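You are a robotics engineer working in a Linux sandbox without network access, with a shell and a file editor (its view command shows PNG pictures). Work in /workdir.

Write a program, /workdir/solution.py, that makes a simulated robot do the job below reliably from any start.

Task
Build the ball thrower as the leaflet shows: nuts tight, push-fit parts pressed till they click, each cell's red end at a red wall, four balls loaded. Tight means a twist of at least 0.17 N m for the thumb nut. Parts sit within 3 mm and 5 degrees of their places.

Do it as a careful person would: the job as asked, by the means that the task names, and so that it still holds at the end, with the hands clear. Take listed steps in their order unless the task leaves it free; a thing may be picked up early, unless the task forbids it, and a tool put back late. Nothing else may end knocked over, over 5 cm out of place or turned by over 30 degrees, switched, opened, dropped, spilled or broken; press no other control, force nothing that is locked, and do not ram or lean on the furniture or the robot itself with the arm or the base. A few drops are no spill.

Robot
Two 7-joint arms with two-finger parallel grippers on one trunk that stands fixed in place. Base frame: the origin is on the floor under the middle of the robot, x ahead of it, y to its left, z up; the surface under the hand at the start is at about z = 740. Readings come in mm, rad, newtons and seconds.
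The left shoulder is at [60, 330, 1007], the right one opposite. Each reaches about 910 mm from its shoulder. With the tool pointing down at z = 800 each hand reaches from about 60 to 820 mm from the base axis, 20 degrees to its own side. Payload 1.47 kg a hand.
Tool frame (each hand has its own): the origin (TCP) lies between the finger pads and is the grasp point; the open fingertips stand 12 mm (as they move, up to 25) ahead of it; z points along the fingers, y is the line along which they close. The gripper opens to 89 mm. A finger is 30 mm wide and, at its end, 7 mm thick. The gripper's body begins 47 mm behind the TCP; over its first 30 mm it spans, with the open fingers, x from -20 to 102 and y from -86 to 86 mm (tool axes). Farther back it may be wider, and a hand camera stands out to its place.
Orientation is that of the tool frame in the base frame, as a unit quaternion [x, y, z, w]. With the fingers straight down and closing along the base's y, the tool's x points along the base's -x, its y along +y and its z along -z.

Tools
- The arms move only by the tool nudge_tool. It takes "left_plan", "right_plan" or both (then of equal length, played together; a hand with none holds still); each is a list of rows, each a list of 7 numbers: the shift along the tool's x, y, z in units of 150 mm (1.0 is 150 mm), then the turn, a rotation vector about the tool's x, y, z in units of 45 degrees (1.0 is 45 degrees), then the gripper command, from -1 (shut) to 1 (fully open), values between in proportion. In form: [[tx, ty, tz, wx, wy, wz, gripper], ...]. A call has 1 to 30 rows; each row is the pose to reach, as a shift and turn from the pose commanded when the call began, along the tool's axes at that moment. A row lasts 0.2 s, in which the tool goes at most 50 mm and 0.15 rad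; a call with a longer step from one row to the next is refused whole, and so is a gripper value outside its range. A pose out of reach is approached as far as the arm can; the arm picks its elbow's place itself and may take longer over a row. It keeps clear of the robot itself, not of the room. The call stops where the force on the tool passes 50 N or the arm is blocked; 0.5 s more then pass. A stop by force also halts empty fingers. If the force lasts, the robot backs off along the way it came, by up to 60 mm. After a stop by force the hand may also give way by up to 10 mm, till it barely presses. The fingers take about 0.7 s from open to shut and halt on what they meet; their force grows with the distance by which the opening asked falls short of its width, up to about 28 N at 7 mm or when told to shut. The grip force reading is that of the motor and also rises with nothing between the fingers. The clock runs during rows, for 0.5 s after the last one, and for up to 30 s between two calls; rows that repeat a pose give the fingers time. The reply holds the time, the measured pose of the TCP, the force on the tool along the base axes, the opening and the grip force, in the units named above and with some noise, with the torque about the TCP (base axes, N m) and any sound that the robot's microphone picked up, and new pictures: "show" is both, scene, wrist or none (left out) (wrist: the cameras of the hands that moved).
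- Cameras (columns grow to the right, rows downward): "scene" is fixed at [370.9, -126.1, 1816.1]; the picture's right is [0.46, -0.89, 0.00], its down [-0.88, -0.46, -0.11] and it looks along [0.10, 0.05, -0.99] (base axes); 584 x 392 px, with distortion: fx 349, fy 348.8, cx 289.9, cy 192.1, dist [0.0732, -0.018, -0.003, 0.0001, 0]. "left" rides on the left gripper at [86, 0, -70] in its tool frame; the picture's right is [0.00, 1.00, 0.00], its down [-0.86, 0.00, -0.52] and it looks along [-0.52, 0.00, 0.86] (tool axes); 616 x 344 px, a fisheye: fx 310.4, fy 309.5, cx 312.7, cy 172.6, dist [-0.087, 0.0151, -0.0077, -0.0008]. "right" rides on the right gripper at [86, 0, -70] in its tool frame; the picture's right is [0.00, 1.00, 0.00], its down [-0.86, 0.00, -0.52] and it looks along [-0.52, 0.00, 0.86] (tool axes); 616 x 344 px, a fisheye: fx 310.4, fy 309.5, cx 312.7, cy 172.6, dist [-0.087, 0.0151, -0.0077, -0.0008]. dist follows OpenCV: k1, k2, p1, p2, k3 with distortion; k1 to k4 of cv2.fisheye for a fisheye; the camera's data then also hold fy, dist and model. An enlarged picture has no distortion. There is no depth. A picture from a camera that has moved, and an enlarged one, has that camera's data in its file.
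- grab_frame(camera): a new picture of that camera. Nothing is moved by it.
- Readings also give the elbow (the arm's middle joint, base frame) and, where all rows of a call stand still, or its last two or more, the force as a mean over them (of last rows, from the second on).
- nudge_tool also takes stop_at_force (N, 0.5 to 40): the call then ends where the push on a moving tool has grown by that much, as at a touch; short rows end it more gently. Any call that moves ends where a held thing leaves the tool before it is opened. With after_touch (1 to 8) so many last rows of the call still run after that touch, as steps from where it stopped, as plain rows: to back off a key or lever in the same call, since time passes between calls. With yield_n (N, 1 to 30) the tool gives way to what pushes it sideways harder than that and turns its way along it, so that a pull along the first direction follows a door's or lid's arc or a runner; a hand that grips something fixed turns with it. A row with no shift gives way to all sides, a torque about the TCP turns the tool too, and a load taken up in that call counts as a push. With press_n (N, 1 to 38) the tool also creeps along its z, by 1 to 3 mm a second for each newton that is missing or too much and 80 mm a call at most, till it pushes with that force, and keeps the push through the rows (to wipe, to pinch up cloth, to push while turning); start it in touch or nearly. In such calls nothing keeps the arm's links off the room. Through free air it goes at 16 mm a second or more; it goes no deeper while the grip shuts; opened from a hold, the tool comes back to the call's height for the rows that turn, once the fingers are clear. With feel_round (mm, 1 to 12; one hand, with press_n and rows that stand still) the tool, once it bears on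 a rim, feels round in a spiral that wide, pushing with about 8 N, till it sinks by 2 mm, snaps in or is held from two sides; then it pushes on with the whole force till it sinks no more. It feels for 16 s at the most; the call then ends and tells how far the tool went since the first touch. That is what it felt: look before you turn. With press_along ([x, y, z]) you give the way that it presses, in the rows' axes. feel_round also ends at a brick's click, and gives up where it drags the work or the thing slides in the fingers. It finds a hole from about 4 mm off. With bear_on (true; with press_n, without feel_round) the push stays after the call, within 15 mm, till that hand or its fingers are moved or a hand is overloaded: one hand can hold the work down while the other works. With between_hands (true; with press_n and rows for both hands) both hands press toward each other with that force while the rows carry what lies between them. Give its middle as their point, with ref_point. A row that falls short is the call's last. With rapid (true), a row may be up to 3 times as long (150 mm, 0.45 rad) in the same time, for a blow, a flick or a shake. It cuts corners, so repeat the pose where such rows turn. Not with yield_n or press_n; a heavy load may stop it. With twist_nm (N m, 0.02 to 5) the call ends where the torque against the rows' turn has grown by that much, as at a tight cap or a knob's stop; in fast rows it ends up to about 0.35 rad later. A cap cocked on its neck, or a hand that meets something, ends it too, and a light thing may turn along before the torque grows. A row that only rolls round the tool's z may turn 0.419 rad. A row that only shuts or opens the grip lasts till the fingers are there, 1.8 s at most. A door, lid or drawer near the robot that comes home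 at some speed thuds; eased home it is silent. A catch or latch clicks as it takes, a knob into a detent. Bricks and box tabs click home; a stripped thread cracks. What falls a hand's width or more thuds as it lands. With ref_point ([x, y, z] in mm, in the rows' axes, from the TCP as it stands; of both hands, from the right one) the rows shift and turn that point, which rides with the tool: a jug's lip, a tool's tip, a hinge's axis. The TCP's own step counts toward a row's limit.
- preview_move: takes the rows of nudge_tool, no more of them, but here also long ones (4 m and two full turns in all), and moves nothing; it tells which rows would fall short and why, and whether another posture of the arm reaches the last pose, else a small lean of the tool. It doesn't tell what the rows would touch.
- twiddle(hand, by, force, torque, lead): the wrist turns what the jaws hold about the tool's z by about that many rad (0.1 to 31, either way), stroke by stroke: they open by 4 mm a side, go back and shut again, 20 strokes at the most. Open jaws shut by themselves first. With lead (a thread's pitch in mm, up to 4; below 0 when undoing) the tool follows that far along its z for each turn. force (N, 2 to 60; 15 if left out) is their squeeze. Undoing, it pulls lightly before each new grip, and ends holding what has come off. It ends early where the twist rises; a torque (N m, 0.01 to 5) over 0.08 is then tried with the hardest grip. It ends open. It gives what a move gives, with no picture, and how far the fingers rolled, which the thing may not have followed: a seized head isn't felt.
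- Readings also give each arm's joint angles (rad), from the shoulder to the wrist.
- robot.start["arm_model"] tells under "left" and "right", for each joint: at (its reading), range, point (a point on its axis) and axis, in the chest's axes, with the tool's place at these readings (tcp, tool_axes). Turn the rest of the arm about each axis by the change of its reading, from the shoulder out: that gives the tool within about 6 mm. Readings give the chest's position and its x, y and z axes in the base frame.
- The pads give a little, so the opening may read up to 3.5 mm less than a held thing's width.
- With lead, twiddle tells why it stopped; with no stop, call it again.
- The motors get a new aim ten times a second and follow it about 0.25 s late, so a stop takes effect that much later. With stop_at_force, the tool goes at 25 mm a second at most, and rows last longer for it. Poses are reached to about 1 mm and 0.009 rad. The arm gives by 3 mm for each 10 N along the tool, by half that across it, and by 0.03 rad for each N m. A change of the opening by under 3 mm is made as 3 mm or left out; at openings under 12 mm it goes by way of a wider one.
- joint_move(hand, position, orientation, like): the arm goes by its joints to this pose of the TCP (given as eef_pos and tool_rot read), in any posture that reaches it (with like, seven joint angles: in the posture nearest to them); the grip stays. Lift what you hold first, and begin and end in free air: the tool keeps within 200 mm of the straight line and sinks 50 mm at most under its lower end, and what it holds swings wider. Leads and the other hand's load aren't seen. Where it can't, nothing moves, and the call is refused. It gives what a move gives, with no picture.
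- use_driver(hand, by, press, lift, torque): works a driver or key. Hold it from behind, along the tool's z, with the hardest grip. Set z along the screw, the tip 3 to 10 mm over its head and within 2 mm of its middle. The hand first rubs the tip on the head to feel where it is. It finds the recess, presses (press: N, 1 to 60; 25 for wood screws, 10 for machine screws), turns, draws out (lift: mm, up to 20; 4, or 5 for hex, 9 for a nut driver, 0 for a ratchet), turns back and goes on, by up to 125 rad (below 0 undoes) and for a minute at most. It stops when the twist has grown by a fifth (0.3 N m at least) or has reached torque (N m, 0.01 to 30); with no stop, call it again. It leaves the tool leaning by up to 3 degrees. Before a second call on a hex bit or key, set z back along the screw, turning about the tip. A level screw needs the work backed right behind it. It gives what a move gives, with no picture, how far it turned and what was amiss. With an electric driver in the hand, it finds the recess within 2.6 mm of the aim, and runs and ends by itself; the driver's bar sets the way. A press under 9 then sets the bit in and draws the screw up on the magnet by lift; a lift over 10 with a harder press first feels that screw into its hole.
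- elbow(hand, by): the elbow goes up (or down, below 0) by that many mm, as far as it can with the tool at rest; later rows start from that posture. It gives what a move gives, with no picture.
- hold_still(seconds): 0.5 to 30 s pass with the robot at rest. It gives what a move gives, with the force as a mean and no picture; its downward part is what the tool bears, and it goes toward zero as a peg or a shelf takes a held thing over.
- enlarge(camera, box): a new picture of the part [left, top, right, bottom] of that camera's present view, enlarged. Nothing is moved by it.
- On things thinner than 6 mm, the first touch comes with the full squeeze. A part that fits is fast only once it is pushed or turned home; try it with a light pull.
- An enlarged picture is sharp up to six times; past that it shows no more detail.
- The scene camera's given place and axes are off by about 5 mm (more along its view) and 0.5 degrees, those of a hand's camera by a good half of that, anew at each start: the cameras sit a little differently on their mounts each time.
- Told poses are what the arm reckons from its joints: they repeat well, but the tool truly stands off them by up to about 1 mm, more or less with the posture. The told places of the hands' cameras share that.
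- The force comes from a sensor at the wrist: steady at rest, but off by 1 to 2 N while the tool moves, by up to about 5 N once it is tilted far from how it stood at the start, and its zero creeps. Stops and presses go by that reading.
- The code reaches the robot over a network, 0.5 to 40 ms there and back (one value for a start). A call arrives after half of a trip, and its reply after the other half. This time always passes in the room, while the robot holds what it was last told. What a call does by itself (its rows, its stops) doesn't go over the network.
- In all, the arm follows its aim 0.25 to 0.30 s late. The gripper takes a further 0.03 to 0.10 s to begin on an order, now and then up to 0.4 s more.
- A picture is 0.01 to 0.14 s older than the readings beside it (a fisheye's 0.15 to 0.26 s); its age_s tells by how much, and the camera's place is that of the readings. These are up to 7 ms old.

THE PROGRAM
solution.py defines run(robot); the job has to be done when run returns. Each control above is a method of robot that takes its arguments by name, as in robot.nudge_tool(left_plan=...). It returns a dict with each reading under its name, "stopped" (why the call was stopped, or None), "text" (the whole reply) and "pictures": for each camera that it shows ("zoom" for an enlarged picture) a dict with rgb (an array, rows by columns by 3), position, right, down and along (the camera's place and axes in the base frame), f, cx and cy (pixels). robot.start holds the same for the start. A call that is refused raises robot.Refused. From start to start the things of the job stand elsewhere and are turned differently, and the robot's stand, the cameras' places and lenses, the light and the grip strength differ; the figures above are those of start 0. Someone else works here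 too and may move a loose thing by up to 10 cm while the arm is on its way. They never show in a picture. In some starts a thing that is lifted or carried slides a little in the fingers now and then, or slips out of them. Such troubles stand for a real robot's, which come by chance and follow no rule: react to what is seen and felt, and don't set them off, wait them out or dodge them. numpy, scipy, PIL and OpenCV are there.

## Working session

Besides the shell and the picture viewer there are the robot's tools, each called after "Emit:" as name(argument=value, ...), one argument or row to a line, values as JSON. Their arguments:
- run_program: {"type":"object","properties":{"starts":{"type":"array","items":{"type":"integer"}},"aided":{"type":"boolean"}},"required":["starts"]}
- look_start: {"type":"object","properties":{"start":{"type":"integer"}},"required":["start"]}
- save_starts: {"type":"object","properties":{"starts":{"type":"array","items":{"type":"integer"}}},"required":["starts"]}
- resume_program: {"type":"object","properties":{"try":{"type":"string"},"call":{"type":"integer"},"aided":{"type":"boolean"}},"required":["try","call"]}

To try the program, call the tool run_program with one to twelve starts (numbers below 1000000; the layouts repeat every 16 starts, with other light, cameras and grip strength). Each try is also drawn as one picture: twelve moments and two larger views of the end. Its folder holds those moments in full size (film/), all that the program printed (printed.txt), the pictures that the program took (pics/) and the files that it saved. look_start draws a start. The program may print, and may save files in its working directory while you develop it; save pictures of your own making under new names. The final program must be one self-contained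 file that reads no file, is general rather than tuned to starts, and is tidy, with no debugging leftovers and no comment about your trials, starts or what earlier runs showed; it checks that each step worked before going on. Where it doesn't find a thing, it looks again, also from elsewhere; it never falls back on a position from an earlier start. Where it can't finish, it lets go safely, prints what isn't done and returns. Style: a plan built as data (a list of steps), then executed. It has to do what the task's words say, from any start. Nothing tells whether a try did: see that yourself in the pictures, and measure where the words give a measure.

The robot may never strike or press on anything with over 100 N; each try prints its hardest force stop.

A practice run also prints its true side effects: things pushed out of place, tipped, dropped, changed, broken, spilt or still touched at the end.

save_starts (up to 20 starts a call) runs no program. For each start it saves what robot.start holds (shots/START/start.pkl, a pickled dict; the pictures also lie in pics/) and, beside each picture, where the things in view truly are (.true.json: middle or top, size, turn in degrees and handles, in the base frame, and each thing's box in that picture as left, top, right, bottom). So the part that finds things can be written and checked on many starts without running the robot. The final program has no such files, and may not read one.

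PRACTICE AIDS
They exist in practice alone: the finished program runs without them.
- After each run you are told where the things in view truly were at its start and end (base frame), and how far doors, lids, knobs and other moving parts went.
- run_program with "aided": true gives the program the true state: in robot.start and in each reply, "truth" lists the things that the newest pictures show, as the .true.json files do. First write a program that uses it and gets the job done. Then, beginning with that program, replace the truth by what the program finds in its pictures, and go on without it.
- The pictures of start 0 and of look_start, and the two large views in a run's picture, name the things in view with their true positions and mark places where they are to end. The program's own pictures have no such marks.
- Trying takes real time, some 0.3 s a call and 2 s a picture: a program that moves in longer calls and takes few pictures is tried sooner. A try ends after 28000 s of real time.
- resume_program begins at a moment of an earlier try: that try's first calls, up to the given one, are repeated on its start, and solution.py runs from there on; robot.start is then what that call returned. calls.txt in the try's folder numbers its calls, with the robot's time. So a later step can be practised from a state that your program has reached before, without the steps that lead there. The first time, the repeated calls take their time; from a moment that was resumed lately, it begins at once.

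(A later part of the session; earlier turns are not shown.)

```bash
cd /workdir && ls && ls src dev && cat build.sh && wc -l src/*.py && cat src/00_head.py src/10_geometry.py src/20_shape.py
```

```text
build.sh
dev
pics
runs
shots
solution.py
src
start0
dev:
D_ball.pk
D_base.pk
D_base2.pk
D_board.pk
D_cell.pk
D_feeder.pk
D_knob.pk
D_motor.pk
D_nut.pk
D_plate.pk
D_servo.pk
D_spacer.pk
D_tube.pk
D_wheel.pk
colours.py
core.py
he_l.pk
leaf.py
lib0.py
loc.py
m_base.py
m_base2.py
m_base3.py
m_fing.py
m_parts.py
measure.py
mkresume.py
old_edges.py
ortho.py
reach.py
sh.py
t1.py
t10.py
t11.py
t12.py
t2.py
t3.py
t4.py
t5.py
t6.py
t7.py
t8.py
tri.py
viz.py
x1.py
x2.py
x3.py
x4.py
x5.py
x_blob.py
x_common.py

src:
00_head.py
10_geometry.py
20_shape.py
25_parts.py
27_kinds.py
30_view.py
32_fit.py
34_find.py
40_arm.py
50_bench.py
60_work.py
#!/bin/bash
cd /workdir; cat src/[0-9]*.py "$@" | python3 -c "import sys; print(sys.stdin.read().rstrip())" > solution.py; python3 -c "import ast;ast.parse(open('solution.py').read())"; wc -l solution.py
   10 src/00_head.py
   58 src/10_geometry.py
  149 src/20_shape.py
  127 src/25_parts.py
   38 src/27_kinds.py
  101 src/30_view.py
   77 src/32_fit.py
  100 src/34_find.py
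  188 src/40_arm.py
   36 src/50_bench.py
  106 src/60_work.py
  990 total
"""Builds the ball thrower as its leaflet shows."""
import functools
import itertools
from dataclasses import dataclass, field

import cv2
import numpy as np
from scipy.spatial.transform import Rotation


# ---------------------------------------------------------------- geometry

X, Y, Z = np.eye(3)


def unit(v):
    return v / (np.linalg.norm(v, axis=-1, keepdims=True) + 1e-12)


def turn(axis, degrees):
    return Rotation.from_rotvec(np.asarray(axis, float) * np.radians(degrees)).as_matrix()


def angle_between(a, b):
    return float(np.degrees(np.arccos(np.clip(unit(a) @ unit(b), -1, 1))))


def wrap(degrees, period=360.0):
    return (degrees + period / 2) % period - period / 2


class Pose:
    """A frame: its origin p (mm) and its axes, the columns of R."""

    def __init__(self, p=(0, 0, 0), R=np.eye(3)):
        self.p, self.R = np.array(p, float), np.array(R, float)

    def __mul__(self, other):
        return Pose(self(other.p), self.R @ other.R)

    def __call__(self, points):
        return np.asarray(points, float) @ self.R.T + self.p

    def inverse(self):
        return Pose(-self.R.T @ self.p, self.R.T)

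    def shifted(self, by):
        return Pose(self.p + by, self.R)

    def changed(self, six, about):
        """Shifted by six[:3] and turned by six[3:] (rad) about a point, in the outer axes."""
        R = cv2.Rodrigues(np.asarray(six[3:], float))[0]
        return Pose(R @ (self.p - about) + about + six[:3], R @ self.R)

    def blend(self, other, share):
        spin = Rotation.from_matrix(self.R.T @ other.R).as_rotvec()
        return Pose(self.p + share * (other.p - self.p), self.R @ Rotation.from_rotvec(share * spin).as_matrix())

    def gap(self, other):
        """The distance (mm) and the angle (degrees) to another frame."""
        cosine = (np.trace(self.R.T @ other.R) - 1) / 2
        return float(np.linalg.norm(self.p - other.p)), float(np.degrees(np.arccos(np.clip(cosine, -1, 1))))

    @property
    def heading(self):
        return float(np.degrees(np.arctan2(self.R[1, 0], self.R[0, 0])))


# ---------------------------------------------------------------- shapes

class Shape:
    """A part as boxes and turned bodies: its edges, its coloured skin and the room that it fills."""

    def __init__(self, step=2.0):
        self.step = step
        self.edges, self.skin, self.cones, self.boxes, self.tubes, self.balls = [], [], [], [], [], []

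    def count(self, length, least=1):
        return max(least, int(length / self.step + 0.4137))

    def line(self, a, b):
        a, b = np.array(a, float), np.array(b, float)
        n = self.count(np.linalg.norm(b - a))
        points = a + np.outer((np.arange(n) + 0.5) / n, b - a)
        self.edges.append(np.hstack([points, np.tile(unit(b - a), (n, 1))]))
        return self

    def rectangle(self, x0, x1, y0, y1, z):
        corners = [(x0, y0, z), (x1, y0, z), (x1, y1, z), (x0, y1, z)]
        for a, b in zip(corners, corners[1:] + corners[:1]):
            self.line(a, b)
        return self

    def spokes(self, radius):
        n = self.count(2 * np.pi * radius, 12)
        a = (np.arange(n) + 0.5) * 2 * np.pi / n
        return np.stack([np.cos(a), np.sin(a), 0 * a], 1)

    def circle(self, radius, z, at=(0, 0)):
        out = self.spokes(radius)
        self.edges.append(np.hstack([out * radius + [*at, z], np.cross(Z, out)]))
        return self

    def cover(self, points, normals, colour):
        self.skin.append((points, np.broadcast_to(normals, points.shape), colour))

    def box(self, x0, x1, y0, y1, z0, z1, colour, edges="tsb"):
        """edges: which of the top, side and bottom edges can be seen."""
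        low, high = np.array([x0, y0, z0], float), np.array([x1, y1, z1], float)
        if "t" in edges:
            self.rectangle(x0, x1, y0, y1, z1)
        if "b" in edges:
            self.rectangle(x0, x1, y0, y1, z0)
        if "s" in edges:
            for x, y in itertools.product((x0, x1), (y0, y1)):
                self.line((x, y, z0), (x, y, z1))
        ticks = []
        for a, b in zip(low, high):
            n = self.count(b - a)
            ticks.append(a + (b - a) * (np.arange(n) + 0.5) / n)
        for axis, (sign, level) in itertools.product(range(3), ((-1, low), (1, high))):
            face = [[level[i]] if i == axis else ticks[i] for i in range(3)]
            self.cover(np.stack(np.meshgrid(*face), -1).reshape(-1, 3), sign * np.eye(3)[axis], colour)
        self.boxes.append((low, high))
        return self

    def pocket(self, x0, x1, y0, y1, z0, z1, wall, colour):
        """Four walls round a hollow."""
        self.box(x0, x0 + wall, y0, y1, z0, z1, colour, "").box(x1 - wall, x1, y0, y1, z0, z1, colour, "")
        self.box(x0, x1, y0, y0 + wall, z0, z1, colour, "").box(x0, x1, y1 - wall, y1, z0, z1, colour, "")
        for x, y in itertools.product((x0, x1), (y0, y1)):
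            self.line((x, y, z0), (x, y, z1))
        return self.rectangle(x0, x1, y0, y1, z0).rectangle(x0, x1, y0, y1, z1)

    def lathe(self, outline, colour, at=(0, 0), bore=0.0, rims=None, clear=False):
        """A turned body. outline: (radius, z) from the bottom up; rims: which of its corners show as edges."""
        outline, centre = np.array(outline, float), np.array([*at, 0.0])
        for i in range(len(outline)) if rims is None else rims:
            self.circle(*outline[i], at)
        path = np.vstack([(bore, outline[0, 1]), outline, (bore, outline[-1, 1])])
        for a, b in zip(path, path[1:]):
            n = self.count(np.linalg.norm(b - a))
            nr, nz = unit(np.array([b[1] - a[1], a[0] - b[0]]))
            for radius, z in a + np.outer((np.arange(n) + 0.5) / n, b - a):
                out = self.spokes(radius)
                self.cover(centre + out * radius + z * Z, out * nr + nz * Z, colour)
                if b[1] - a[1] > 1.6:
                    self.cones.append((*at, z, radius, (b[0] - a[0]) / (b[1] - a[1])))
        for a, b in zip(outline, outline[1:]):
            cuts = np.linspace(a, b, int(abs(b[0] - a[0]) / 1.5) + 2)
            for (r0, z0), (r1, z1) in zip(cuts, cuts[1:]):
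                self.tubes.append((*at, z0, z1, min(r0, r1), bore, clear))
        return self

    def sphere(self, radius, colour):
        a = np.linspace(0.1, np.pi - 0.1, 13)
        self.lathe(np.stack([radius * np.sin(a), -radius * np.cos(a)], 1), colour, rims=())
        self.cones = []
        self.balls.append(radius)
        return self

    def done(self):
        self.edges = np.vstack(self.edges) if self.edges else np.zeros((0, 6))
        self.cones = np.array(self.cones).reshape(-1, 5)
        self.points = np.vstack([s[0] for s in self.skin])
        self.normals = np.vstack([s[1] for s in self.skin])
        self.colours = np.concatenate([np.full(len(s[0]), s[2]) for s in self.skin])
        self.boxes, self.tubes = np.array(self.boxes).reshape(-1, 2, 3), np.array(self.tubes).reshape(-1, 7)
        self.low, self.high = self.points.min(0), self.points.max(0)
        self.middle, self.radius = (self.low + self.high) / 2, np.linalg.norm(self.high - self.low) / 2
        return self

    def distance(self, points):
        """How far each of the points (in the shape's frame) is from the solid; below 0 inside it."""
        q = points[:, None]
        x, y, z0, z1, radius, bore, _ = self.tubes.T
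        r = np.hypot(q[..., 0] - x, q[..., 1] - y)
        off_tubes = np.stack([np.maximum(r - radius, np.where(bore > 0, bore - r, -radius)),
                              np.maximum(z0 - q[..., 2], q[..., 2] - z1)], -1)
        off_boxes = np.maximum(self.boxes[:, 0] - q, q - self.boxes[:, 1])
        return np.hstack([np.linalg.norm(np.maximum(off, 0), axis=-1) + np.minimum(off.max(-1), 0)
                          for off in (off_tubes, off_boxes)]).min(1)

    def hides(self, points, eye, play=0.15):
        """Which of the points (in the shape's frame) it hides from the eye."""
        q, way = points[:, None], (eye - points)[:, None] + 1e-9
        a, b = (self.boxes[:, 0] + play - q) / way, (self.boxes[:, 1] - play - q) / way
        gone = (np.maximum(np.minimum(a, b).max(-1), 0) < np.minimum(np.maximum(a, b).min(-1), 1)).any(1)
        x, y, z0, z1, radius, bore, clear = self.tubes.T
        a, b = (z0 + play / 3 - q[..., 2]) / way[..., 2], (z1 - play / 3 - q[..., 2]) / way[..., 2]
        first, last = np.maximum(np.minimum(a, b), 0), np.minimum(np.maximum(a, b), 1)
        dx, dy, wx, wy = q[..., 0] - x, q[..., 1] - y, way[..., 0], way[..., 1]
        closest = np.clip(-(dx * wx + dy * wy) / (wx * wx + wy * wy), first, last)
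        least, r0, r1 = (np.hypot(dx + t * wx, dy + t * wy) for t in (closest, first, last))
        return gone | ((first < last) & (least < radius - play) & (np.maximum(r0, r1) > bore + play) & (clear == 0)).any(1)

    def outline(self, eye):
        """Points and tangents of the edges and of the round bodies' contours, and which of them exist."""
        found, real = [self.edges], [np.ones(len(self.edges), bool)]
        x, y, z, radius, slope = self.cones.T
        cosine = (radius + slope * (eye[2] - z)) / (np.hypot(eye[0] - x, eye[1] - y) + 1e-6)
        for side in (-1, 1):
            a = np.arctan2(eye[1] - y, eye[0] - x) + side * np.arccos(np.clip(cosine, -1, 1))
            out = np.stack([np.cos(a), np.sin(a), 0 * a], 1)
            found.append(np.hstack([self.cones[:, :3] + out * radius[:, None], unit(out * slope[:, None] + Z)]))
            real.append(abs(cosine) < 0.98)
        for radius in self.balls:
            far, way = np.linalg.norm(eye), unit(eye)
            across = unit(np.cross(way, [0.6, 0.8, 0.0]))
            out = self.spokes(radius) @ np.array([across, np.cross(way, across), way])
            ring = way * radius ** 2 / far + out * radius * np.sqrt(1 - (radius / far) ** 2)
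            found.append(np.hstack([ring, np.cross(way, out)]))
            real.append(np.ones(len(out), bool))
        found = np.vstack(found)
        return found[:, :3], found[:, 3:], np.concatenate(real)
```

```bash
cd /workdir && cat src/25_parts.py src/27_kinds.py src/30_view.py
```

```text
# ---------------------------------------------------------------- the kit's shapes (mm)
# Each has its origin under its middle. The base's x runs along the clamp plate, its y to the back.

ANY, WOOD, GREY, DARK, WHITE, RED, ORANGE, YELLOW, LIME, TEAL, BLUE, MAT = range(12)
DECK = 18.0


def base_shape():
    s = Shape(2.5).box(-119.3, 119.3, -84.5, 84.5, 3, DECK, WOOD, "t")
    for side in (-1, 1):
        cup = (side * 47.5, -50)
        s.lathe([(16, DECK), (16, 29.2)], GREY, cup, bore=12.6).circle(13.7, 29.2, cup).circle(12.6, DECK, cup)
        s.lathe([(2.9, DECK), (2.9, 63.9), (2, 65.1)], ANY, (side * 96, -50), rims=(2,))
    s.pocket(-18.45, 18.45, -12.45, 24.45, DECK, 26.55, 3.2, GREY).rectangle(-15.25, 15.25, -9.25, 21.25, DECK)
    s.pocket(-14.25, 14.25, 52.5, 70.55, DECK, 51.5, 2.5, GREY).rectangle(-12.7, 12.7, 54, 69, 51.5)
    s.box(57.3, 98.7, 48.2, 54.2, DECK, 23.85, DARK).box(54.85, 101.15, 21.8, 27.8, DECK, 23.85, DARK)
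    for y in (16, 56):
        s.box(-114, -42, y - 12, y + 12, DECK, 19.55, DARK, "tb")
        s.box(-114.1, -111.2, y - 9, y + 9, 19.55, 36.8, DARK, "ts").box(-44.7, -41.9, y - 9, y + 9, 19.55, 36.8, RED, "ts")
        for x, (a, b) in itertools.product((-102, -54), ((-12, -9.6), (9.6, 12))):
            s.box(x - 3, x + 3, y + a, y + b, 19.55, 30.8, DARK, "ts")
    return s.done()


def motor_shape():
    s = Shape(1.5).lathe([(12.1, 0), (12.1, 4.8)], DARK).lathe([(12.1, 4.8), (12.1, 30.3), (11.3, 31)], ANY, rims=(1, 2))
    s.lathe([(5.5, 31), (5.5, 49.6), (4.2, 50.8)], YELLOW, rims=(0, 1))
    return s.lathe([(4, 50.8), (4, 65.8), (2.8, 67)], YELLOW, rims=(1, 2)).done()


def spacer_shape():
    return Shape(1.2).lathe([(7.5, 0), (7.5, 31.2)], DARK, bore=3.3).circle(4.55, 31.2).circle(4.55, 0).done()


def plate_shape():
    s = Shape(2.5).box(-109, 109, -21, 21, 0.3, 4.7, WHITE)
    for side, z in itertools.product((-1, 1), (0.3, 4.7)):
        s.circle(6.8, z, (side * 47.5, 0)).circle(3.8, z, (side * 96, 0))
    return s.done()


def nut_shape():
    s = Shape(1.2).lathe([(7.5, 0), (7.5, 4.7)], ANY, bore=3.2, rims=(0,))
    return s.lathe([(12.5, 4.7), (12.5, 14.75)], RED, bore=3.2).circle(3.3, 14.75).done()


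def wheel_shape():
    s = Shape(2).lathe([(25.8, 0), (28, 2.7), (28, 18.9), (25.8, 21.6)], DARK, bore=20.8, rims=(1, 2, 3))
    s.lathe([(20.8, 0), (20.8, 21.6)], YELLOW, bore=4.2)
    return s.circle(19.35, 21.6).circle(8, 21.8).circle(5.45, 21.8).done()


def cell_shape():
    """Its z runs along it, from its middle to the red end."""
    s = Shape(1.5).lathe([(8.6, -32.1), (9.15, -31.55), (9.15, 21)], TEAL, rims=(0, 2)).circle(5.05, -32.3)
    return s.lathe([(9.15, 21), (9.15, 31.55), (8.6, 32.1)], RED, rims=(1,)).done()


def board_shape():
    s = Shape(1.5).box(-23, 23, -15, 15, 8.2, 9.6, RED)
    s.box(-19.1, 19.1, 11.8, 14.5, 0, 8.2, DARK, "sb").box(-21.55, 21.55, -14.5, -11.8, 0, 8.2, DARK, "sb")
    s.box(-22, -8, -14, 14, 9.6, 21.6, DARK).box(3.55, 16.45, -6.45, 6.45, 9.6, 17.6, ANY)
    return s.lathe([(3, 17.6), (3, 29.4), (2, 30.4)], ANY, (10, 0), rims=(1, 2)).done()


def knob_shape():
    return Shape(1.2).lathe([(9.55, 0), (9.55, 15.9), (8.4, 17)], WHITE).done()


def servo_shape():
    s = Shape(1.2).box(-11.5, 11.5, -6, 6, 0, 22, BLUE)
    s.box(-16, -11.5, -6, 6, 16, 17.8, BLUE).box(11.5, 16, -6, 6, 16, 17.8, BLUE)
    s.lathe([(5.8, 22), (5.8, 26.2)], BLUE, (-5.5, 0)).lathe([(3.5, 26.2), (3.5, 30.7)], WHITE, (-5.5, 0))
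    return s.box(-2.5, 18.5, -2.5, 2.5, 29.2, 30.6, WHITE, "t").done()


def feeder_shape():
    s = Shape(2.5).box(-15, 15, -15, 15, 0, 36.5, ORANGE, "sb").box(-25, 25, -28, 24.8, 36.5, 39, ORANGE)
    s.box(-25, -21.6, -18, 24.8, 39, 83.4, ORANGE, "ts").box(21.6, 25, -18, 24.8, 39, 83.4, ORANGE, "ts")
    s.box(-21.6, 21.6, 21.8, 24.8, 39, 50.2, ORANGE, "t").box(-21.6, 21.6, 21.8, 24.8, 64, 83.4, ORANGE, "tb")
    s.lathe([(26.95, 83.4), (26.95, 89.4)], ORANGE, bore=21.3, rims=(0,))
    return s.lathe([(26.95, 89.4), (26.95, 99.4)], ORANGE, bore=23.9, rims=(1,)).circle(25.4, 99.4).circle(23.9, 89.4).done()


def tube_shape():
    s = Shape(2.5).lathe([(23.55, 0), (23.55, 99.5)], ANY, bore=21.3, rims=(0,), clear=True)
    return s.lathe([(24.4, 99.5), (28.95, 119.5)], BLUE, bore=21.3).circle(21.1, 99.5).circle(26.65, 119.5).done()


def ball_shape():
    """Its origin is its middle."""
    return Shape(2).sphere(20, LIME).done()


def finger_reach(opening):
    """How far the fingertips stand ahead of the TCP at that opening."""
    return np.sqrt(55 ** 2 - (opening / 2 - 8.9) ** 2) - 30


@functools.lru_cache(maxsize=None)
def hand_shape(opening, whole=True):
    """The gripper in the tool frame: its fingers, and if whole also the links, the body and the camera."""
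    s, tip, half = Shape(3 if whole else 1.2), finger_reach(opening), opening / 2
    knee = 86 - 0.36 * (89 - opening)
    for side in (-1, 1):
        def piece(width, y0, y1, z0, z1):
            s.box(-width, width, *sorted((side * y0, side * y1)), z0, z1, DARK, "")

        piece(15.6, half + 0.1, half + 6.5, tip - 37, tip - 0.6)
        piece(8, half + 6.5, half + 13.5, tip - 37, tip - 8)
        piece(13, half + 3, half + 18, tip - 60, tip - 37)
        if whole:
            piece(10, half + 18, half + 27, tip - 70, tip - 47)
            piece(10, half + 27, half + 37, tip - 75, tip - 55)
            piece(8, 40, knee, tip - 90, tip - 62)
        s.line((-15, side * half, tip - 33), (-15, side * half, tip - 3))
        s.line((-13, side * half, tip - 0.6), (13, side * half, tip - 0.6))
        for y in (1.85, 6.6):
            s.line((16.45, side * (half + y), tip - 35), (16.45, side * (half + y), tip - 4))
        s.line((15.3, side * (half + 2), tip - 0.45), (15.3, side * (half + 6.4), tip - 0.45))
    if whole:
        s.step = 6
        s.box(-21, 31, -51, 51, -80, -45, WHITE, "").box(-55, 38, -51, 51, -160, -78, WHITE, "")
        s.box(73, 111, -16, 16, -100, -61, DARK, "").box(38, 80, -7, 7, -125, -88, DARK, "")
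    return s.done()


@dataclass(eq=False)
class Kind:
    """A kind of part. The pads close along its y, width apart, on the point grip; their tips pass it by one of depths."""
    name: str
    shape: Shape
    colour: int
    width: float = 0
    grip: tuple = (0, 0, 0)
    depths: tuple = (0,)
    period: float = 0     # the turn about its z after which it looks the same; 0 if it is round

    @property
    def upright(self):
        """How it is turned in the thrower, against the base."""
        return turn(Y, 90) if self is CELL else np.eye(3)

    def nearest(self, pose, other):
        """Of the poses in which it looks as at pose, the one nearest to the other."""
        R = pose.R.T @ other.R
        spin = np.degrees(np.arctan2(R[1, 0] - R[0, 1], R[0, 0] + R[1, 1]))
        return pose * Pose(R=R if self is BALL else turn(Z, spin - wrap(spin, self.period) if self.period else spin))


BASE = Kind("base", base_shape(), WOOD, period=360)
MOTOR = Kind("motor", motor_shape(), YELLOW, 24, (0, 0, 22), (8, 5, 2))
SPACER = Kind("spacer", spacer_shape(), DARK, 15, (0, 0, 22), (10, 5))
PLATE = Kind("clamp plate", plate_shape(), WHITE, 42, (0, 0, 2.5), (7, 4), 180)
NUT = Kind("thumb nut", nut_shape(), RED, 25, (0, 0, 9.7), (6, 3, 1))
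WHEEL = Kind("flywheel", wheel_shape(), YELLOW, 56, (0, 0, 10.8), (7.5, 4, 1))
CELL = Kind("cell", cell_shape(), TEAL, 18.3, (0, 0, 0), (6, 3, 1))
BOARD = Kind("control board", board_shape(), RED, 30, (0, 0, 9), (2,), 360)
KNOB = Kind("knob", knob_shape(), WHITE, 19.1, (0, 0, 11), (6, 3))
SERVO = Kind("servo", servo_shape(), BLUE, 12, (-2, 0, 21), (3.5, 1), 360)
FEEDER = Kind("feeder", feeder_shape(), ORANGE, 54, (0, 0, 91), (10, 6), 360)
TUBE = Kind("tube", tube_shape(), BLUE, 58, (0, 0, 117.5), (14, 10))
BALL = Kind("ball", ball_shape(), LIME, 40, (0, 0, 0), (8, 5))


# ---------------------------------------------------------------- pictures

# Each colour against the mat's: the logs of red / green, of blue / green and of the brightness, with their spreads.
TINTS = {WOOD: ((0.45, -0.02, 0.55), (0.12, 0.1, 0.35)), GREY: ((0.31, 0.24, -0.15), (0.13, 0.11, 0.4)),
         DARK: ((0.25, 0.19, -0.95), (0.2, 0.13, 0.4)), WHITE: ((0.25, 0.22, 0.8), (0.11, 0.09, 0.35)),
         RED: ((1.1, 0.2, 0.3), (0.3, 0.15, 0.5)), ORANGE: ((0.93, -0.6, 0.4), (0.2, 0.22, 0.5)),
         YELLOW: ((0.38, -0.75, 0.3), (0.15, 0.3, 0.5)), LIME: ((-0.07, -0.5, 0.5), (0.13, 0.17, 0.4)),
         TEAL: ((-0.52, 0.27, 0.3), (0.2, 0.13, 0.45)), BLUE: ((-0.05, 0.85, 0.2), (0.28, 0.25, 0.55)),
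         MAT: ((0.0, 0.0, -0.1), (0.07, 0.06, 0.35))}


class View:
    """One picture and its camera; told is where the robot says that the camera was, mount corrects that."""

    def __init__(self, picture, mount=Pose(), mat=(-0.24, -0.2, 4.5)):
        self.rgb = np.ascontiguousarray(picture["rgb"])
        axes = np.stack([picture[k] for k in ("right", "down", "along")], 1)
        self.told = Pose(picture["position"], Rotation.from_matrix(axes).as_matrix())
        self.camera = self.told * mount
        self.focal = np.array([picture["f"], picture.get("fy", picture["f"])], float)
        self.centre = np.array([picture["cx"], picture["cy"]], float)
        self.model, self.dist = picture.get("model"), picture.get("dist")
        self.size = np.array(self.rgb.shape[1::-1])
        self.smooth = {}
        logs = np.log(self.blurred(0.7 if self.model else 1.5) + 8)
        self.tones = np.dstack([logs[..., 0] - logs[..., 1], logs[..., 2] - logs[..., 1], logs.max(-1)])
        self.mat, some = np.array(mat), self.tones[::4, ::4].reshape(-1, 3)
        for _ in range(4):
            green = np.linalg.norm(some[:, :2] - self.mat[:2], axis=1) < 0.13
            if green.mean() > 0.02:
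                self.mat = np.median(some[green], 0)

    def gains(self):
        """For each colour and pixel, from -1 to 1: whether the pixel has that colour rather than another."""
        tones = np.moveaxis(self.tones - np.float32(self.mat), -1, 0).copy()
        likely = np.zeros((MAT + 1, *tones.shape[1:]), np.float32)
        for colour, (means, spreads) in TINTS.items():
            likely[colour] = np.exp(-0.5 * sum(((tone - mean) / spread) ** 2 for tone, mean, spread in zip(tones, means, spreads)))
        rivals = likely.sum(0) - likely + 0.012
        for colour, kin in ((GREY, DARK), (DARK, GREY), (YELLOW, ORANGE), (ORANGE, YELLOW), (WHITE, GREY)):
            rivals[colour] -= 0.9 * likely[kin]
        gains = (likely - rivals) / (likely + rivals)
        gains[ANY] = -0.3 * gains[MAT]
        return gains

    def sample(self, maps, points, layer=0):
        """The maps' values where these points appear; 0 outside the picture."""
        pixels = self.project(points)
        u, v = np.moveaxis(np.clip(pixels + 0.5, 0, self.size - 1).astype(int), -1, 0)
        return maps.reshape(-1, *self.size[::-1])[layer, v, u] * self.within(pixels, 0)

    def project(self, points, camera=None):
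        camera = camera or self.camera
        q = (points - camera.p) @ camera.R
        if self.model == "fisheye":
            r = np.hypot(q[..., 0], q[..., 1]) + 1e-9
            t = np.arctan2(r, q[..., 2])
            bent = t * np.polyval([*self.dist[::-1], 1], np.minimum(t, 1.15) ** 2)
            flat = q[..., :2] * (np.where(t < 1.15, bent, 50) / r)[..., None]
        else:
            flat = q[..., :2] / np.maximum(q[..., 2:], 1e-3)
            if self.model:
                flat = flat * np.polyval([self.dist[1], self.dist[0], 1], np.minimum((flat ** 2).sum(-1), 1.5))[..., None]
        return flat * self.focal + self.centre

    def within(self, pixels, margin=3):
        return ((pixels > margin) & (pixels < self.size - 1 - margin)).all(-1)

    def scale(self, point):
        """Pixels for a millimetre at that point."""
        return self.focal[0] / np.linalg.norm(point - self.camera.p)

    def blurred(self, sigma):
        sigma = max(0.7, round(sigma * 2) / 2)
        if sigma not in self.smooth:
            self.smooth[sigma] = cv2.GaussianBlur(self.rgb.astype(np.float32), (0, 0), sigma)
        return self.smooth[sigma]

    def steps(self, pixels, normals, reach, sigma):
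        """Offsets along the normals (px), and how sharply the colour changes there."""
        pitch = max(0.5, sigma / 2)
        offsets = np.arange(-np.ceil(reach / pitch) - 2, np.ceil(reach / pitch) + 3) * pitch
        profile = 0
        for aside in (-1.5 * sigma, 0, 1.5 * sigma):
            at = (pixels + aside * normals[:, ::-1] * [1, -1])[:, None] + offsets[:, None] * normals[:, None]
            profile = profile + cv2.remap(self.blurred(sigma), at.astype(np.float32), None, cv2.INTER_LINEAR,
                                          borderMode=cv2.BORDER_REPLICATE)
        change = (profile[:, 2:] - profile[:, :-2]) / (profile.mean(1, keepdims=True) + 75)
        return offsets[1:-1], np.linalg.norm(change, axis=-1) * max(sigma, 1) / (2 * pitch)


def hidden(points, eye, things):
    """Which points the things, pairs of a shape and its pose, hide from the eye."""
    gone = np.zeros(len(points), bool)
    for shape, pose in things:
        back = pose.inverse()
        gone[~gone] = shape.hides(back(points[~gone]), back(eye))
    return gone
```

```bash
cd /workdir && cat src/32_fit.py src/34_find.py src/40_arm.py
```

```text
def edge_points(view, shape, pose, others, most=700):
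    """The shape's edge points that the view can see (in the shape's frame), with their tangents."""
    points, tangents, seen = shape.outline(pose.inverse()(view.camera.p))
    index = np.flatnonzero(seen & view.within(view.project(pose(points)), 6))
    index = index[::len(index) // (2 * most) + 1]
    index = index[~hidden(pose(points[index]), view.camera.p, [(shape, pose), *others])]
    return points[index], tangents[index]


def edges_across(view, pixels, normals, scale, reach, keep):
    """The sharpest edges within reach along each normal: their offsets (mm) and how plain they are (0 to 1)."""
    offsets, sharp = view.steps(pixels, normals, reach * scale, float(np.clip(0.2 * scale, 0.7, 2.0)))
    a, b, c = sharp[:, :-2], sharp[:, 1:-1], sharp[:, 2:]
    height = np.where((b >= a) & (b > c), b, 0)
    place = offsets[1:-1] + np.clip(0.5 * (a - c) / (a - 2 * b + c - 1e-9), -0.5, 0.5) * (offsets[1] - offsets[0])
    best = np.argsort(-height, 1)[:, :keep]
    height = np.take_along_axis(height, best, 1)
    plain = 0.7 * np.clip((height - 0.012) / 0.03, 0, 1) + 0.3 * np.clip((height - 0.04) / 0.1, 0, 1)
    return np.take_along_axis(place, best, 1) / scale, plain


def best_state(slopes, places, plain, state, reach):
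    """Searches for the state (in units of the spread) that lays the most model edges on picture edges."""
    chance = np.random.default_rng(0)
    grid = np.arange(-reach - 1, reach + 1.01, 0.08)
    rows, tried = np.arange(len(slopes)), state[None]
    for blur, stride, children in ((0.9, 0.5 * reach, 1500), (0.8, 0.8, 40), (0.6, 0.6, 40), (0.45, 0.4, 40),
                                   (0.3, 0.25, 40), (0.25, 0.15, 40)):
        table = (plain[..., None] * np.exp(-0.5 * ((grid - places[..., None]) / blur) ** 2)).max(1)
        table[:, [0, -1]] = 0
        shape = np.linalg.cholesky(np.linalg.inv(np.eye(6) + 2 * slopes.T @ slopes / (len(slopes) * stride ** 2)))
        steps = chance.standard_normal((children, len(tried), 6)) @ shape.T
        tried = np.vstack([tried, (tried + steps).reshape(-1, 6)])
        index = np.clip(((tried - state) @ slopes.T - grid[0]) / 0.08 + 0.5, 0, len(grid) - 1).astype(int)
        merit = table[rows, index].mean(1) - 0.006 * (tried ** 2).sum(1)
        tried = tried[np.argsort(-merit)[:16]]
    return tried[0]


def fit(view, shape, guess, spread, others=(), reach=4.0, axes=np.eye(3), start=None):
    """Fits a shape's edges to a picture. spread: the guess's likely error along (mm) and about (degrees) the axes.

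    Returns the pose and the share of the edges that the picture bears out.
    """
    spread = np.r_[spread[:3], np.radians(spread[3:])]
    both, about = np.kron(np.eye(2), axes), guess(shape.middle)
    state, weights = np.zeros(6), np.zeros(1)
    if start is not None:
        state = both.T @ np.r_[start(shape.middle) - about, Rotation.from_matrix(start.R @ guess.R.T).as_rotvec()] / spread

    def posed(state):
        return guess.changed(both @ (state * spread), about)

    for wide in (reach, 0, 0) if reach < 2.5 else (reach, 1.5, 0, 0):
        pose = posed(state)
        points, tangents = edge_points(view, shape, pose, others, 250 if wide else 700)
        if len(points) < 12:
            return pose, 0.0
        pixels, scale = view.project(pose(points)), view.scale(pose(points).mean(0))
        normals = unit(view.project(pose(points + 0.1 * tangents)) - pixels)[:, ::-1] * [1, -1]
        slopes = np.stack([((view.project(posed(state + nudge)(points)) - pixels) * normals).sum(1)
                           for nudge in 0.01 * np.eye(6)], 1) / (0.01 * scale)
        places, plain = edges_across(view, pixels, normals, scale, wide + 1, 6 if wide else 3)
        if wide:
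            state = best_state(slopes, places, plain, state, wide)
            continue
        first, blur = state, max(0.17, 0.6 / scale)
        for _ in range(5):
            misses = places - (slopes @ (state - first))[:, None]
            merit = plain / (1 + (misses / blur) ** 2) ** 2
            weights, misses = merit.max(1), misses[np.arange(len(misses)), merit.argmax(1)]
            trust = weights / (0.25 * blur) ** 2 * min(1.0, 40 / (weights.sum() + 1e-9))
            state = state + np.linalg.solve(slopes.T @ (slopes * trust[:, None]) + np.eye(6),
                                            slopes.T @ (trust * misses) - state)
    return posed(state), float(weights.mean())


# ---------------------------------------------------------------- finding parts by their colours

def resting(shape, R, at, level):
    """The shape turned by R, with its middle over the point at and its lowest point on the level."""
    lowest = (shape.points @ R[2]).min()
    return Pose([*(at[:2] - (R @ shape.middle)[:2]), level - lowest], R)


@functools.lru_cache(maxsize=None)
def rests(kind):
    """The turns in which a part can lie on a flat top, the one that it has in the thrower first."""
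    points = kind.shape.points - kind.shape.points.mean(0)
    chance, found = np.random.default_rng(0), [kind.upright]
    for up in (Z, -Z, X, -X, Y, -Y) if kind.period else (Z, -Z, X):
        for stride in np.repeat((0.1, 0.05, 0.02, 0.005), 3):
            tried = unit(np.vstack([up, up + stride * chance.standard_normal((30, 3)) * (1, bool(kind.period), 1)]))
            up = tried[np.argmax((points @ tried.T).min(0))]
        if all(angle_between(up, R[2]) > 25 for R in found) and kind is not BALL:
            found.append(Rotation.align_vectors([Z], [up])[0].as_matrix())
    return found


def unexplained(view, solids):
    """The view's gain for every colour, less what the known solids account for."""
    gains, known = view.gains, np.zeros(view.size[::-1], bool)
    for shape, pose in solids:
        points = pose(shape.points)
        pixels = view.project(points)
        inside = view.within(pixels, -10)
        if inside.any():
            reach = int((shape.step + 1.5) * view.scale(points[inside].mean(0)) + 1.5)
            for colour in set(shape.colours[inside]):
                patch = np.zeros(known.shape, np.uint8)
                patch[tuple(np.clip(pixels[inside & (shape.colours == colour)], 0, view.size - 1).astype(int).T[::-1])] = 1
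                patch = cv2.dilate(patch, cv2.getStructuringElement(cv2.MORPH_ELLIPSE, (2 * reach + 1,) * 2))
                known |= (patch > 0) & (gains[colour] > -0.5)
    return np.where(known, np.minimum(gains, 0), gains)


def colour_spots(view, gains, kind, grid, count):
    """Those points of the grid at which the part's main colour shows most, the best first."""
    area = (kind.shape.colours == kind.colour).sum() * kind.shape.step ** 2
    radius = np.sqrt(area / 4 / np.pi)
    blur = 0.45 * radius * view.scale(grid[np.argmin(np.linalg.norm(grid - view.camera.p, axis=1))])
    merit = view.sample(cv2.GaussianBlur(np.maximum(gains[kind.colour], 0), (0, 0), blur), grid)
    merit *= view.sample(gains[kind.colour], grid) > 0
    spots = []
    while len(spots) < count and merit.max() > 0.12:
        spots.append(grid[merit.argmax()])
        merit[np.linalg.norm(grid - spots[-1], axis=1) < max(1.5 * radius, kind.shape.radius)] = 0
    return spots


def colour_poses(view, gains, kind, spot, turns, levels, loose=False):
    """Poses that explain the colours round a spot, with their merits, the best first. A loose part may lean any way."""
    shape, eye, chance = kind.shape, view.camera.p, np.random.default_rng(0)
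    some = chance.choice(len(shape.points), 260)
    points, normals, colours = shape.points[some] - shape.middle, shape.normals[some], shape.colours[some]
    anchors, ray = shape.points[shape.colours == kind.colour] - shape.middle, unit(spot - eye)
    starts = [resting(shape, turn(Z, yaw) @ R, spot, level) for R in turns for level in levels
              for yaw in range(0, 360 if kind.period or loose or abs(R[2, 2]) < 0.9 else 1, 45)]
    R, p = np.array([pose.R for pose in starts])[:, None], np.array([pose(shape.middle) for pose in starts])[:, None]
    for stride, children in ((1, 70), (0.5, 25), (0.3, 25), (0.15, 25), (0.07, 25)):
        dice = chance.standard_normal((len(R), children, 7)) * stride
        dice[:, 0] = 0
        twist = dice[..., :3] * (0.35 * loose, 0.35 * loose, 0.3)
        R = Rotation.from_rotvec(twist.reshape(-1, 3)).as_matrix().reshape(*twist.shape, 3) @ R
        if stride == 1:
            anchor = (R @ anchors[chance.integers(len(anchors), size=R.shape[:2])][..., None])[..., 0]
            p = eye + ray * ((p + anchor - eye)[..., 2:] / ray[2]) - anchor
        p = p + 0.3 * min(shape.radius, 60) * dice[..., 3:6] * (stride < 1, stride < 1, 0) + 15 * loose * dice[..., 6:] * ray
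        facing = np.maximum(np.einsum("abij,abi->abj", R, unit(eye - p)) @ normals.T, 0)
        seen = view.sample(gains, p[:, :, None] + points @ np.swapaxes(R, -1, -2), colours)
        merit = 4 * (facing * seen).mean(-1) * (np.linalg.norm(spot - eye) / np.linalg.norm(p - eye, axis=-1)) ** 2
        best = merit.argmax(1)
        merit, R, p = (each[np.arange(len(best)), best] for each in (merit, R, p))
        order = np.argsort(-merit)[:max(8, len(merit) * 2 // 3)]
        merit, R, p = merit[order], R[order, None], p[order, None]
    found = []
    for value, R, p in zip(merit, R[:, 0], p[:, 0]):
        pose = Pose(p - R @ shape.middle, R)
        if all(np.any(np.greater(kind.nearest(other, pose).gap(pose), (5, 15))) for _, other in found):
            found.append((value, pose))
    return found


def agreement(view, shape, pose, others):
    """The share of the shape's skin in view that has its colour there, and the share of it that is in view."""
    some = np.flatnonzero(shape.colours != ANY)
    some = some[::len(some) // 1200 + 1]
    points = pose(shape.points[some])
    weight = np.maximum((shape.normals[some] @ pose.R.T * unit(view.camera.p - points)).sum(1) - 0.15, 0)
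    weight[weight > 0] *= ~hidden(points[weight > 0], view.camera.p, [(shape, pose)])
    whole = weight.sum() + 1e-9
    weight *= view.within(view.project(points))
    weight[weight > 0] *= ~hidden(points[weight > 0], view.camera.p, others)
    gains = view.sample(view.gains, points, shape.colours[some])
    return float(weight @ (gains + 1) / 2 / (weight.sum() + 1e-9)), float(weight.sum() / whole)


# ---------------------------------------------------------------- the arms

FULL_OPENING = 88.8
CAMERA = Pose((86, 0, -70), turn(Y, -31.13) @ turn(Z, 90))


class Trouble(Exception):
    """A step did not go as planned."""


def down(yaw=0.0, pitch=0.0):
    """The tool pointing down: at yaw 0 its camera is on the robot's side; a pitch below 0 leans the fingers away."""
    return turn(Z, yaw) @ np.diag([-1.0, 1.0, -1.0]) @ turn(Y, pitch)


def lean_and_yaw(R):
    """Splits a tool's orientation into its lean from straight down (a rotation vector) and its yaw."""
    lean = unit(np.cross(-Z, R[:, 2])) * np.radians(angle_between(-Z, R[:, 2]))
    upright = Rotation.from_rotvec(-lean).as_matrix() @ R
    return lean, float(np.degrees(np.arctan2(-upright[1, 0], -upright[0, 0])))


class Arm:
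    """One arm with its gripper and camera. aim is the pose that it was last told to keep."""

    def __init__(self, robot, side, readings):
        self.robot, self.side, self.readings = robot, side, readings
        self.sign = 1 if side == "left" else -1
        self.model = {key: np.array(value) for key, value in readings["arm_model"][side].items()}
        self.chest = Pose(readings["chest position"], np.transpose(readings["chest axes"]))
        self.shoulder = self.chest(self.model["point"][0])
        self.aim, self.opening = self.pose, min(self.width, FULL_OPENING)
        self.mount, self.lens = Pose(), View(readings["pictures"][side])
        self.heard = ""

    @property
    def pose(self):
        return Pose(self.readings[self.side + "_eef_pos"],
                    Rotation.from_quat(self.readings[self.side + "_tool_rot"]).as_matrix())

    @property
    def width(self):
        return self.readings[self.side + "_grip_width"]

    @property
    def force(self):
        return np.array(self.readings[self.side + "_wrist_force"])

    def call(self, name, **arguments):
        reply = getattr(self.robot, name)(**arguments)
        self.readings.update(reply)
        self.heard += reply["text"]
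        return reply

    def posture(self, tool):
        """At that pose of the tool: the distance from shoulder to wrist, the wrist's bend and its wind (0 to 360)."""
        along = tool.R[:, 2]
        heel = forearm = tool.p - 247 * along - self.shoulder
        for _ in range(3):
            out = unit(forearm - along * (forearm @ along))
            wrist = heel - 76 * out
            stretch = np.linalg.norm(wrist)
            dip = np.arccos(min(1, (351.2 ** 2 + stretch ** 2 - 297.6 ** 2) / (2 * 351.2 * stretch))) + 0.22
            forearm = np.cos(dip) * wrist + np.sin(dip) * stretch * unit(wrist * wrist[2] - Z * stretch ** 2)
        wind = np.degrees(np.arctan2(out @ tool.R[:, 1], -out @ tool.R[:, 0]))
        return stretch, angle_between(forearm, along), (-self.sign * wind) % 360

    def strain(self, tool):
        """How awkward that pose is for the arm; infinite if it is out of reach."""
        stretch, bend, wind = self.posture(tool)
        if not (230 < stretch < 636 and 14 < bend < 165 and 8 < wind < 345):
            return np.inf
        return stretch / 300 + max(0, stretch - 620) / 10 + max(0, 25 - bend) / 10 + max(0, 35 - wind) / 8 + abs(wind - 70) / 150

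    def upright_angles(self, tool):
        """The joint angles that reach that pose with the elbow straight above the line from shoulder to wrist."""
        way, goal = tool.p - self.shoulder, self.chest.inverse() * tool
        angles = np.array([-self.sign * np.arctan2(way[1], way[0]), 0.3, 0, 1.7, 0, 1.2,
                           np.radians(self.posture(tool)[2]) - np.pi])
        for _ in range(25):
            link, points, axes = Pose(), [], []
            for point, axis, angle in zip(self.model["point"], self.model["axis"], angles - self.model["at"]):
                points.append(link(point))
                axes.append(link.R @ axis)
                link = link * Pose().changed(np.r_[0, 0, 0, axis * angle], point)
            tcp = link * Pose(self.model["tcp"], self.model["tool_axes"].T)
            miss = np.r_[(goal.p - tcp.p) / 300, Rotation.from_matrix(goal.R @ tcp.R.T).as_rotvec()]
            slopes = np.hstack([np.cross(axes, tcp.p - points) / 300, axes]).T * [1, 1, 0, 1, 1, 1, 1]
            angles += np.clip(slopes.T @ np.linalg.solve(slopes @ slopes.T + 0.003 * np.eye(6), miss), -0.3, 0.3)
        return angles

    def swing(self, goal):
        """Goes by the joints, which also sets the elbow upright again."""
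        self.call("joint_move", hand=self.side, position=goal.p.tolist(), like=self.upright_angles(goal).tolist(),
                  orientation=Rotation.from_matrix(goal.R).as_quat().tolist())
        self.aim = self.pose

    def play(self, poses, **options):
        """One call of nudge_tool through these poses."""
        back, grip = self.aim.inverse(), float(np.clip(2 * self.opening / FULL_OPENING - 1, -1, 1))
        rows = [[*(back(pose.p) / 150), *(Rotation.from_matrix(back.R @ pose.R).as_rotvec() * 4 / np.pi), grip]
                for pose in poses]
        reply = self.call("nudge_tool", **{self.side + "_plan": np.array(rows).tolist()}, **options)
        off, askew = poses[-1].gap(self.pose)
        if reply["stopped"] or "press_n" in options or off > 6 or askew > 3:
            self.aim = self.pose
        else:
            self.aim = poses[-1].blend(self.pose, 0.4)
        return reply

    def move(self, *corners, pace=45.0, rest=0, **options):
        """Straight lines through the corners, pace mm a row; rest: rows to stand still at the end."""
        poses = [self.aim]
        for corner in corners:
            last = poses[-1]
            far, angle = last.gap(corner)
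            count = max(1, int(np.ceil(max(far / pace, angle / 8))))
            poses += [last.blend(corner, (k + 1) / count) for k in range(count)]
        poses = poses[1:] + poses[-1:] * rest
        while poses:
            count = next((k for k, pose in enumerate(poses[:30]) if self.aim.gap(pose)[1] > 165), 30)
            reply = self.play(poses[:count], **options)
            poses = [] if reply["stopped"] else poses[count:]
        return reply

    def go(self, *corners, **options):
        """A move through free air, which has to arrive."""
        reply = self.move(*corners, **options)
        off, askew = corners[-1].gap(self.pose)
        if reply["stopped"] or off > 6 or askew > 3:
            raise Trouble(f"the {self.side} hand did not arrive ({reply['stopped'] or 'out of reach'})")

    def sweep(self, start, goal):
        """Corners from one pose to another that turn the wrist the way round that stays within its range."""
        (lean0, yaw0), (lean1, yaw1) = lean_and_yaw(start.R), lean_and_yaw(goal.R)
        wound = np.degrees(self.readings[self.side + "_joint angles"][6]) + 180
        change = self.sign * (self.posture(goal)[2] - wound)
        change += wrap(yaw1 - yaw0 - change)
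        count = int(abs(change) / 60) + 1
        return [Pose(start.p + share * (goal.p - start.p),
                     Rotation.from_rotvec(lean0 + share * (lean1 - lean0)).as_matrix() @ down(yaw0 + share * change))
                for share in np.arange(1, count + 1) / count]

    def roll_room(self):
        """How far (rad) the wrist can still roll backward and forward."""
        wound = -self.sign * self.readings[self.side + "_joint angles"][6]
        return -2.8 - wound, 2.8 - wound

    def roll(self, angle, sink=0.0, pace=0.41, **options):
        """Rolls the tool about its z (rad) while it sinks along it."""
        count = int(abs(angle) / pace) + 1
        shares = np.arange(1, count + 1) / count
        return self.play([self.aim * Pose(share * sink * Z, turn(Z, np.degrees(share * angle))) for share in shares],
                         **options)

    def grip(self, opening):
        self.opening = opening
        aim = self.aim
        self.play([aim])
        self.aim = aim

    @property
    def fingers(self):
        return hand_shape(round(self.width), False), self.pose

    def calibrate(self, view):
        """Finds the open fingers in a picture, which tells where the camera truly sits. True if they were found."""
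        view.camera = view.told
        tool = view.told * CAMERA.inverse()
        seen, support = fit(view, hand_shape(FULL_OPENING, False), tool, (3, 3, 3, 0.3, 0.3, 0.3), reach=9, axes=tool.R)
        if support > 0.4:
            self.mount = Pose((tool.p - seen.p) @ view.told.R)
        view.camera = view.told * self.mount
        return support > 0.4

    def look(self):
        return View(self.call("grab_frame", camera=self.side)["pictures"][self.side], self.mount)

    def look_at(self, points):
        """An enlarged picture that holds these points."""
        pixels = self.lens.project(points, self.pose * CAMERA * self.mount)
        pixels = np.clip(pixels, 0, self.lens.size)
        size = np.clip(np.ptp(pixels, axis=0), 90, 300)
        low = np.clip((pixels.min(0) + pixels.max(0) - size) / 2, 0, self.lens.size - size)
        reply = self.call("enlarge", camera=self.side, box=[int(edge) for edge in (*low, *(low + size))])
        return View(reply["pictures"]["zoom"], self.mount)
```

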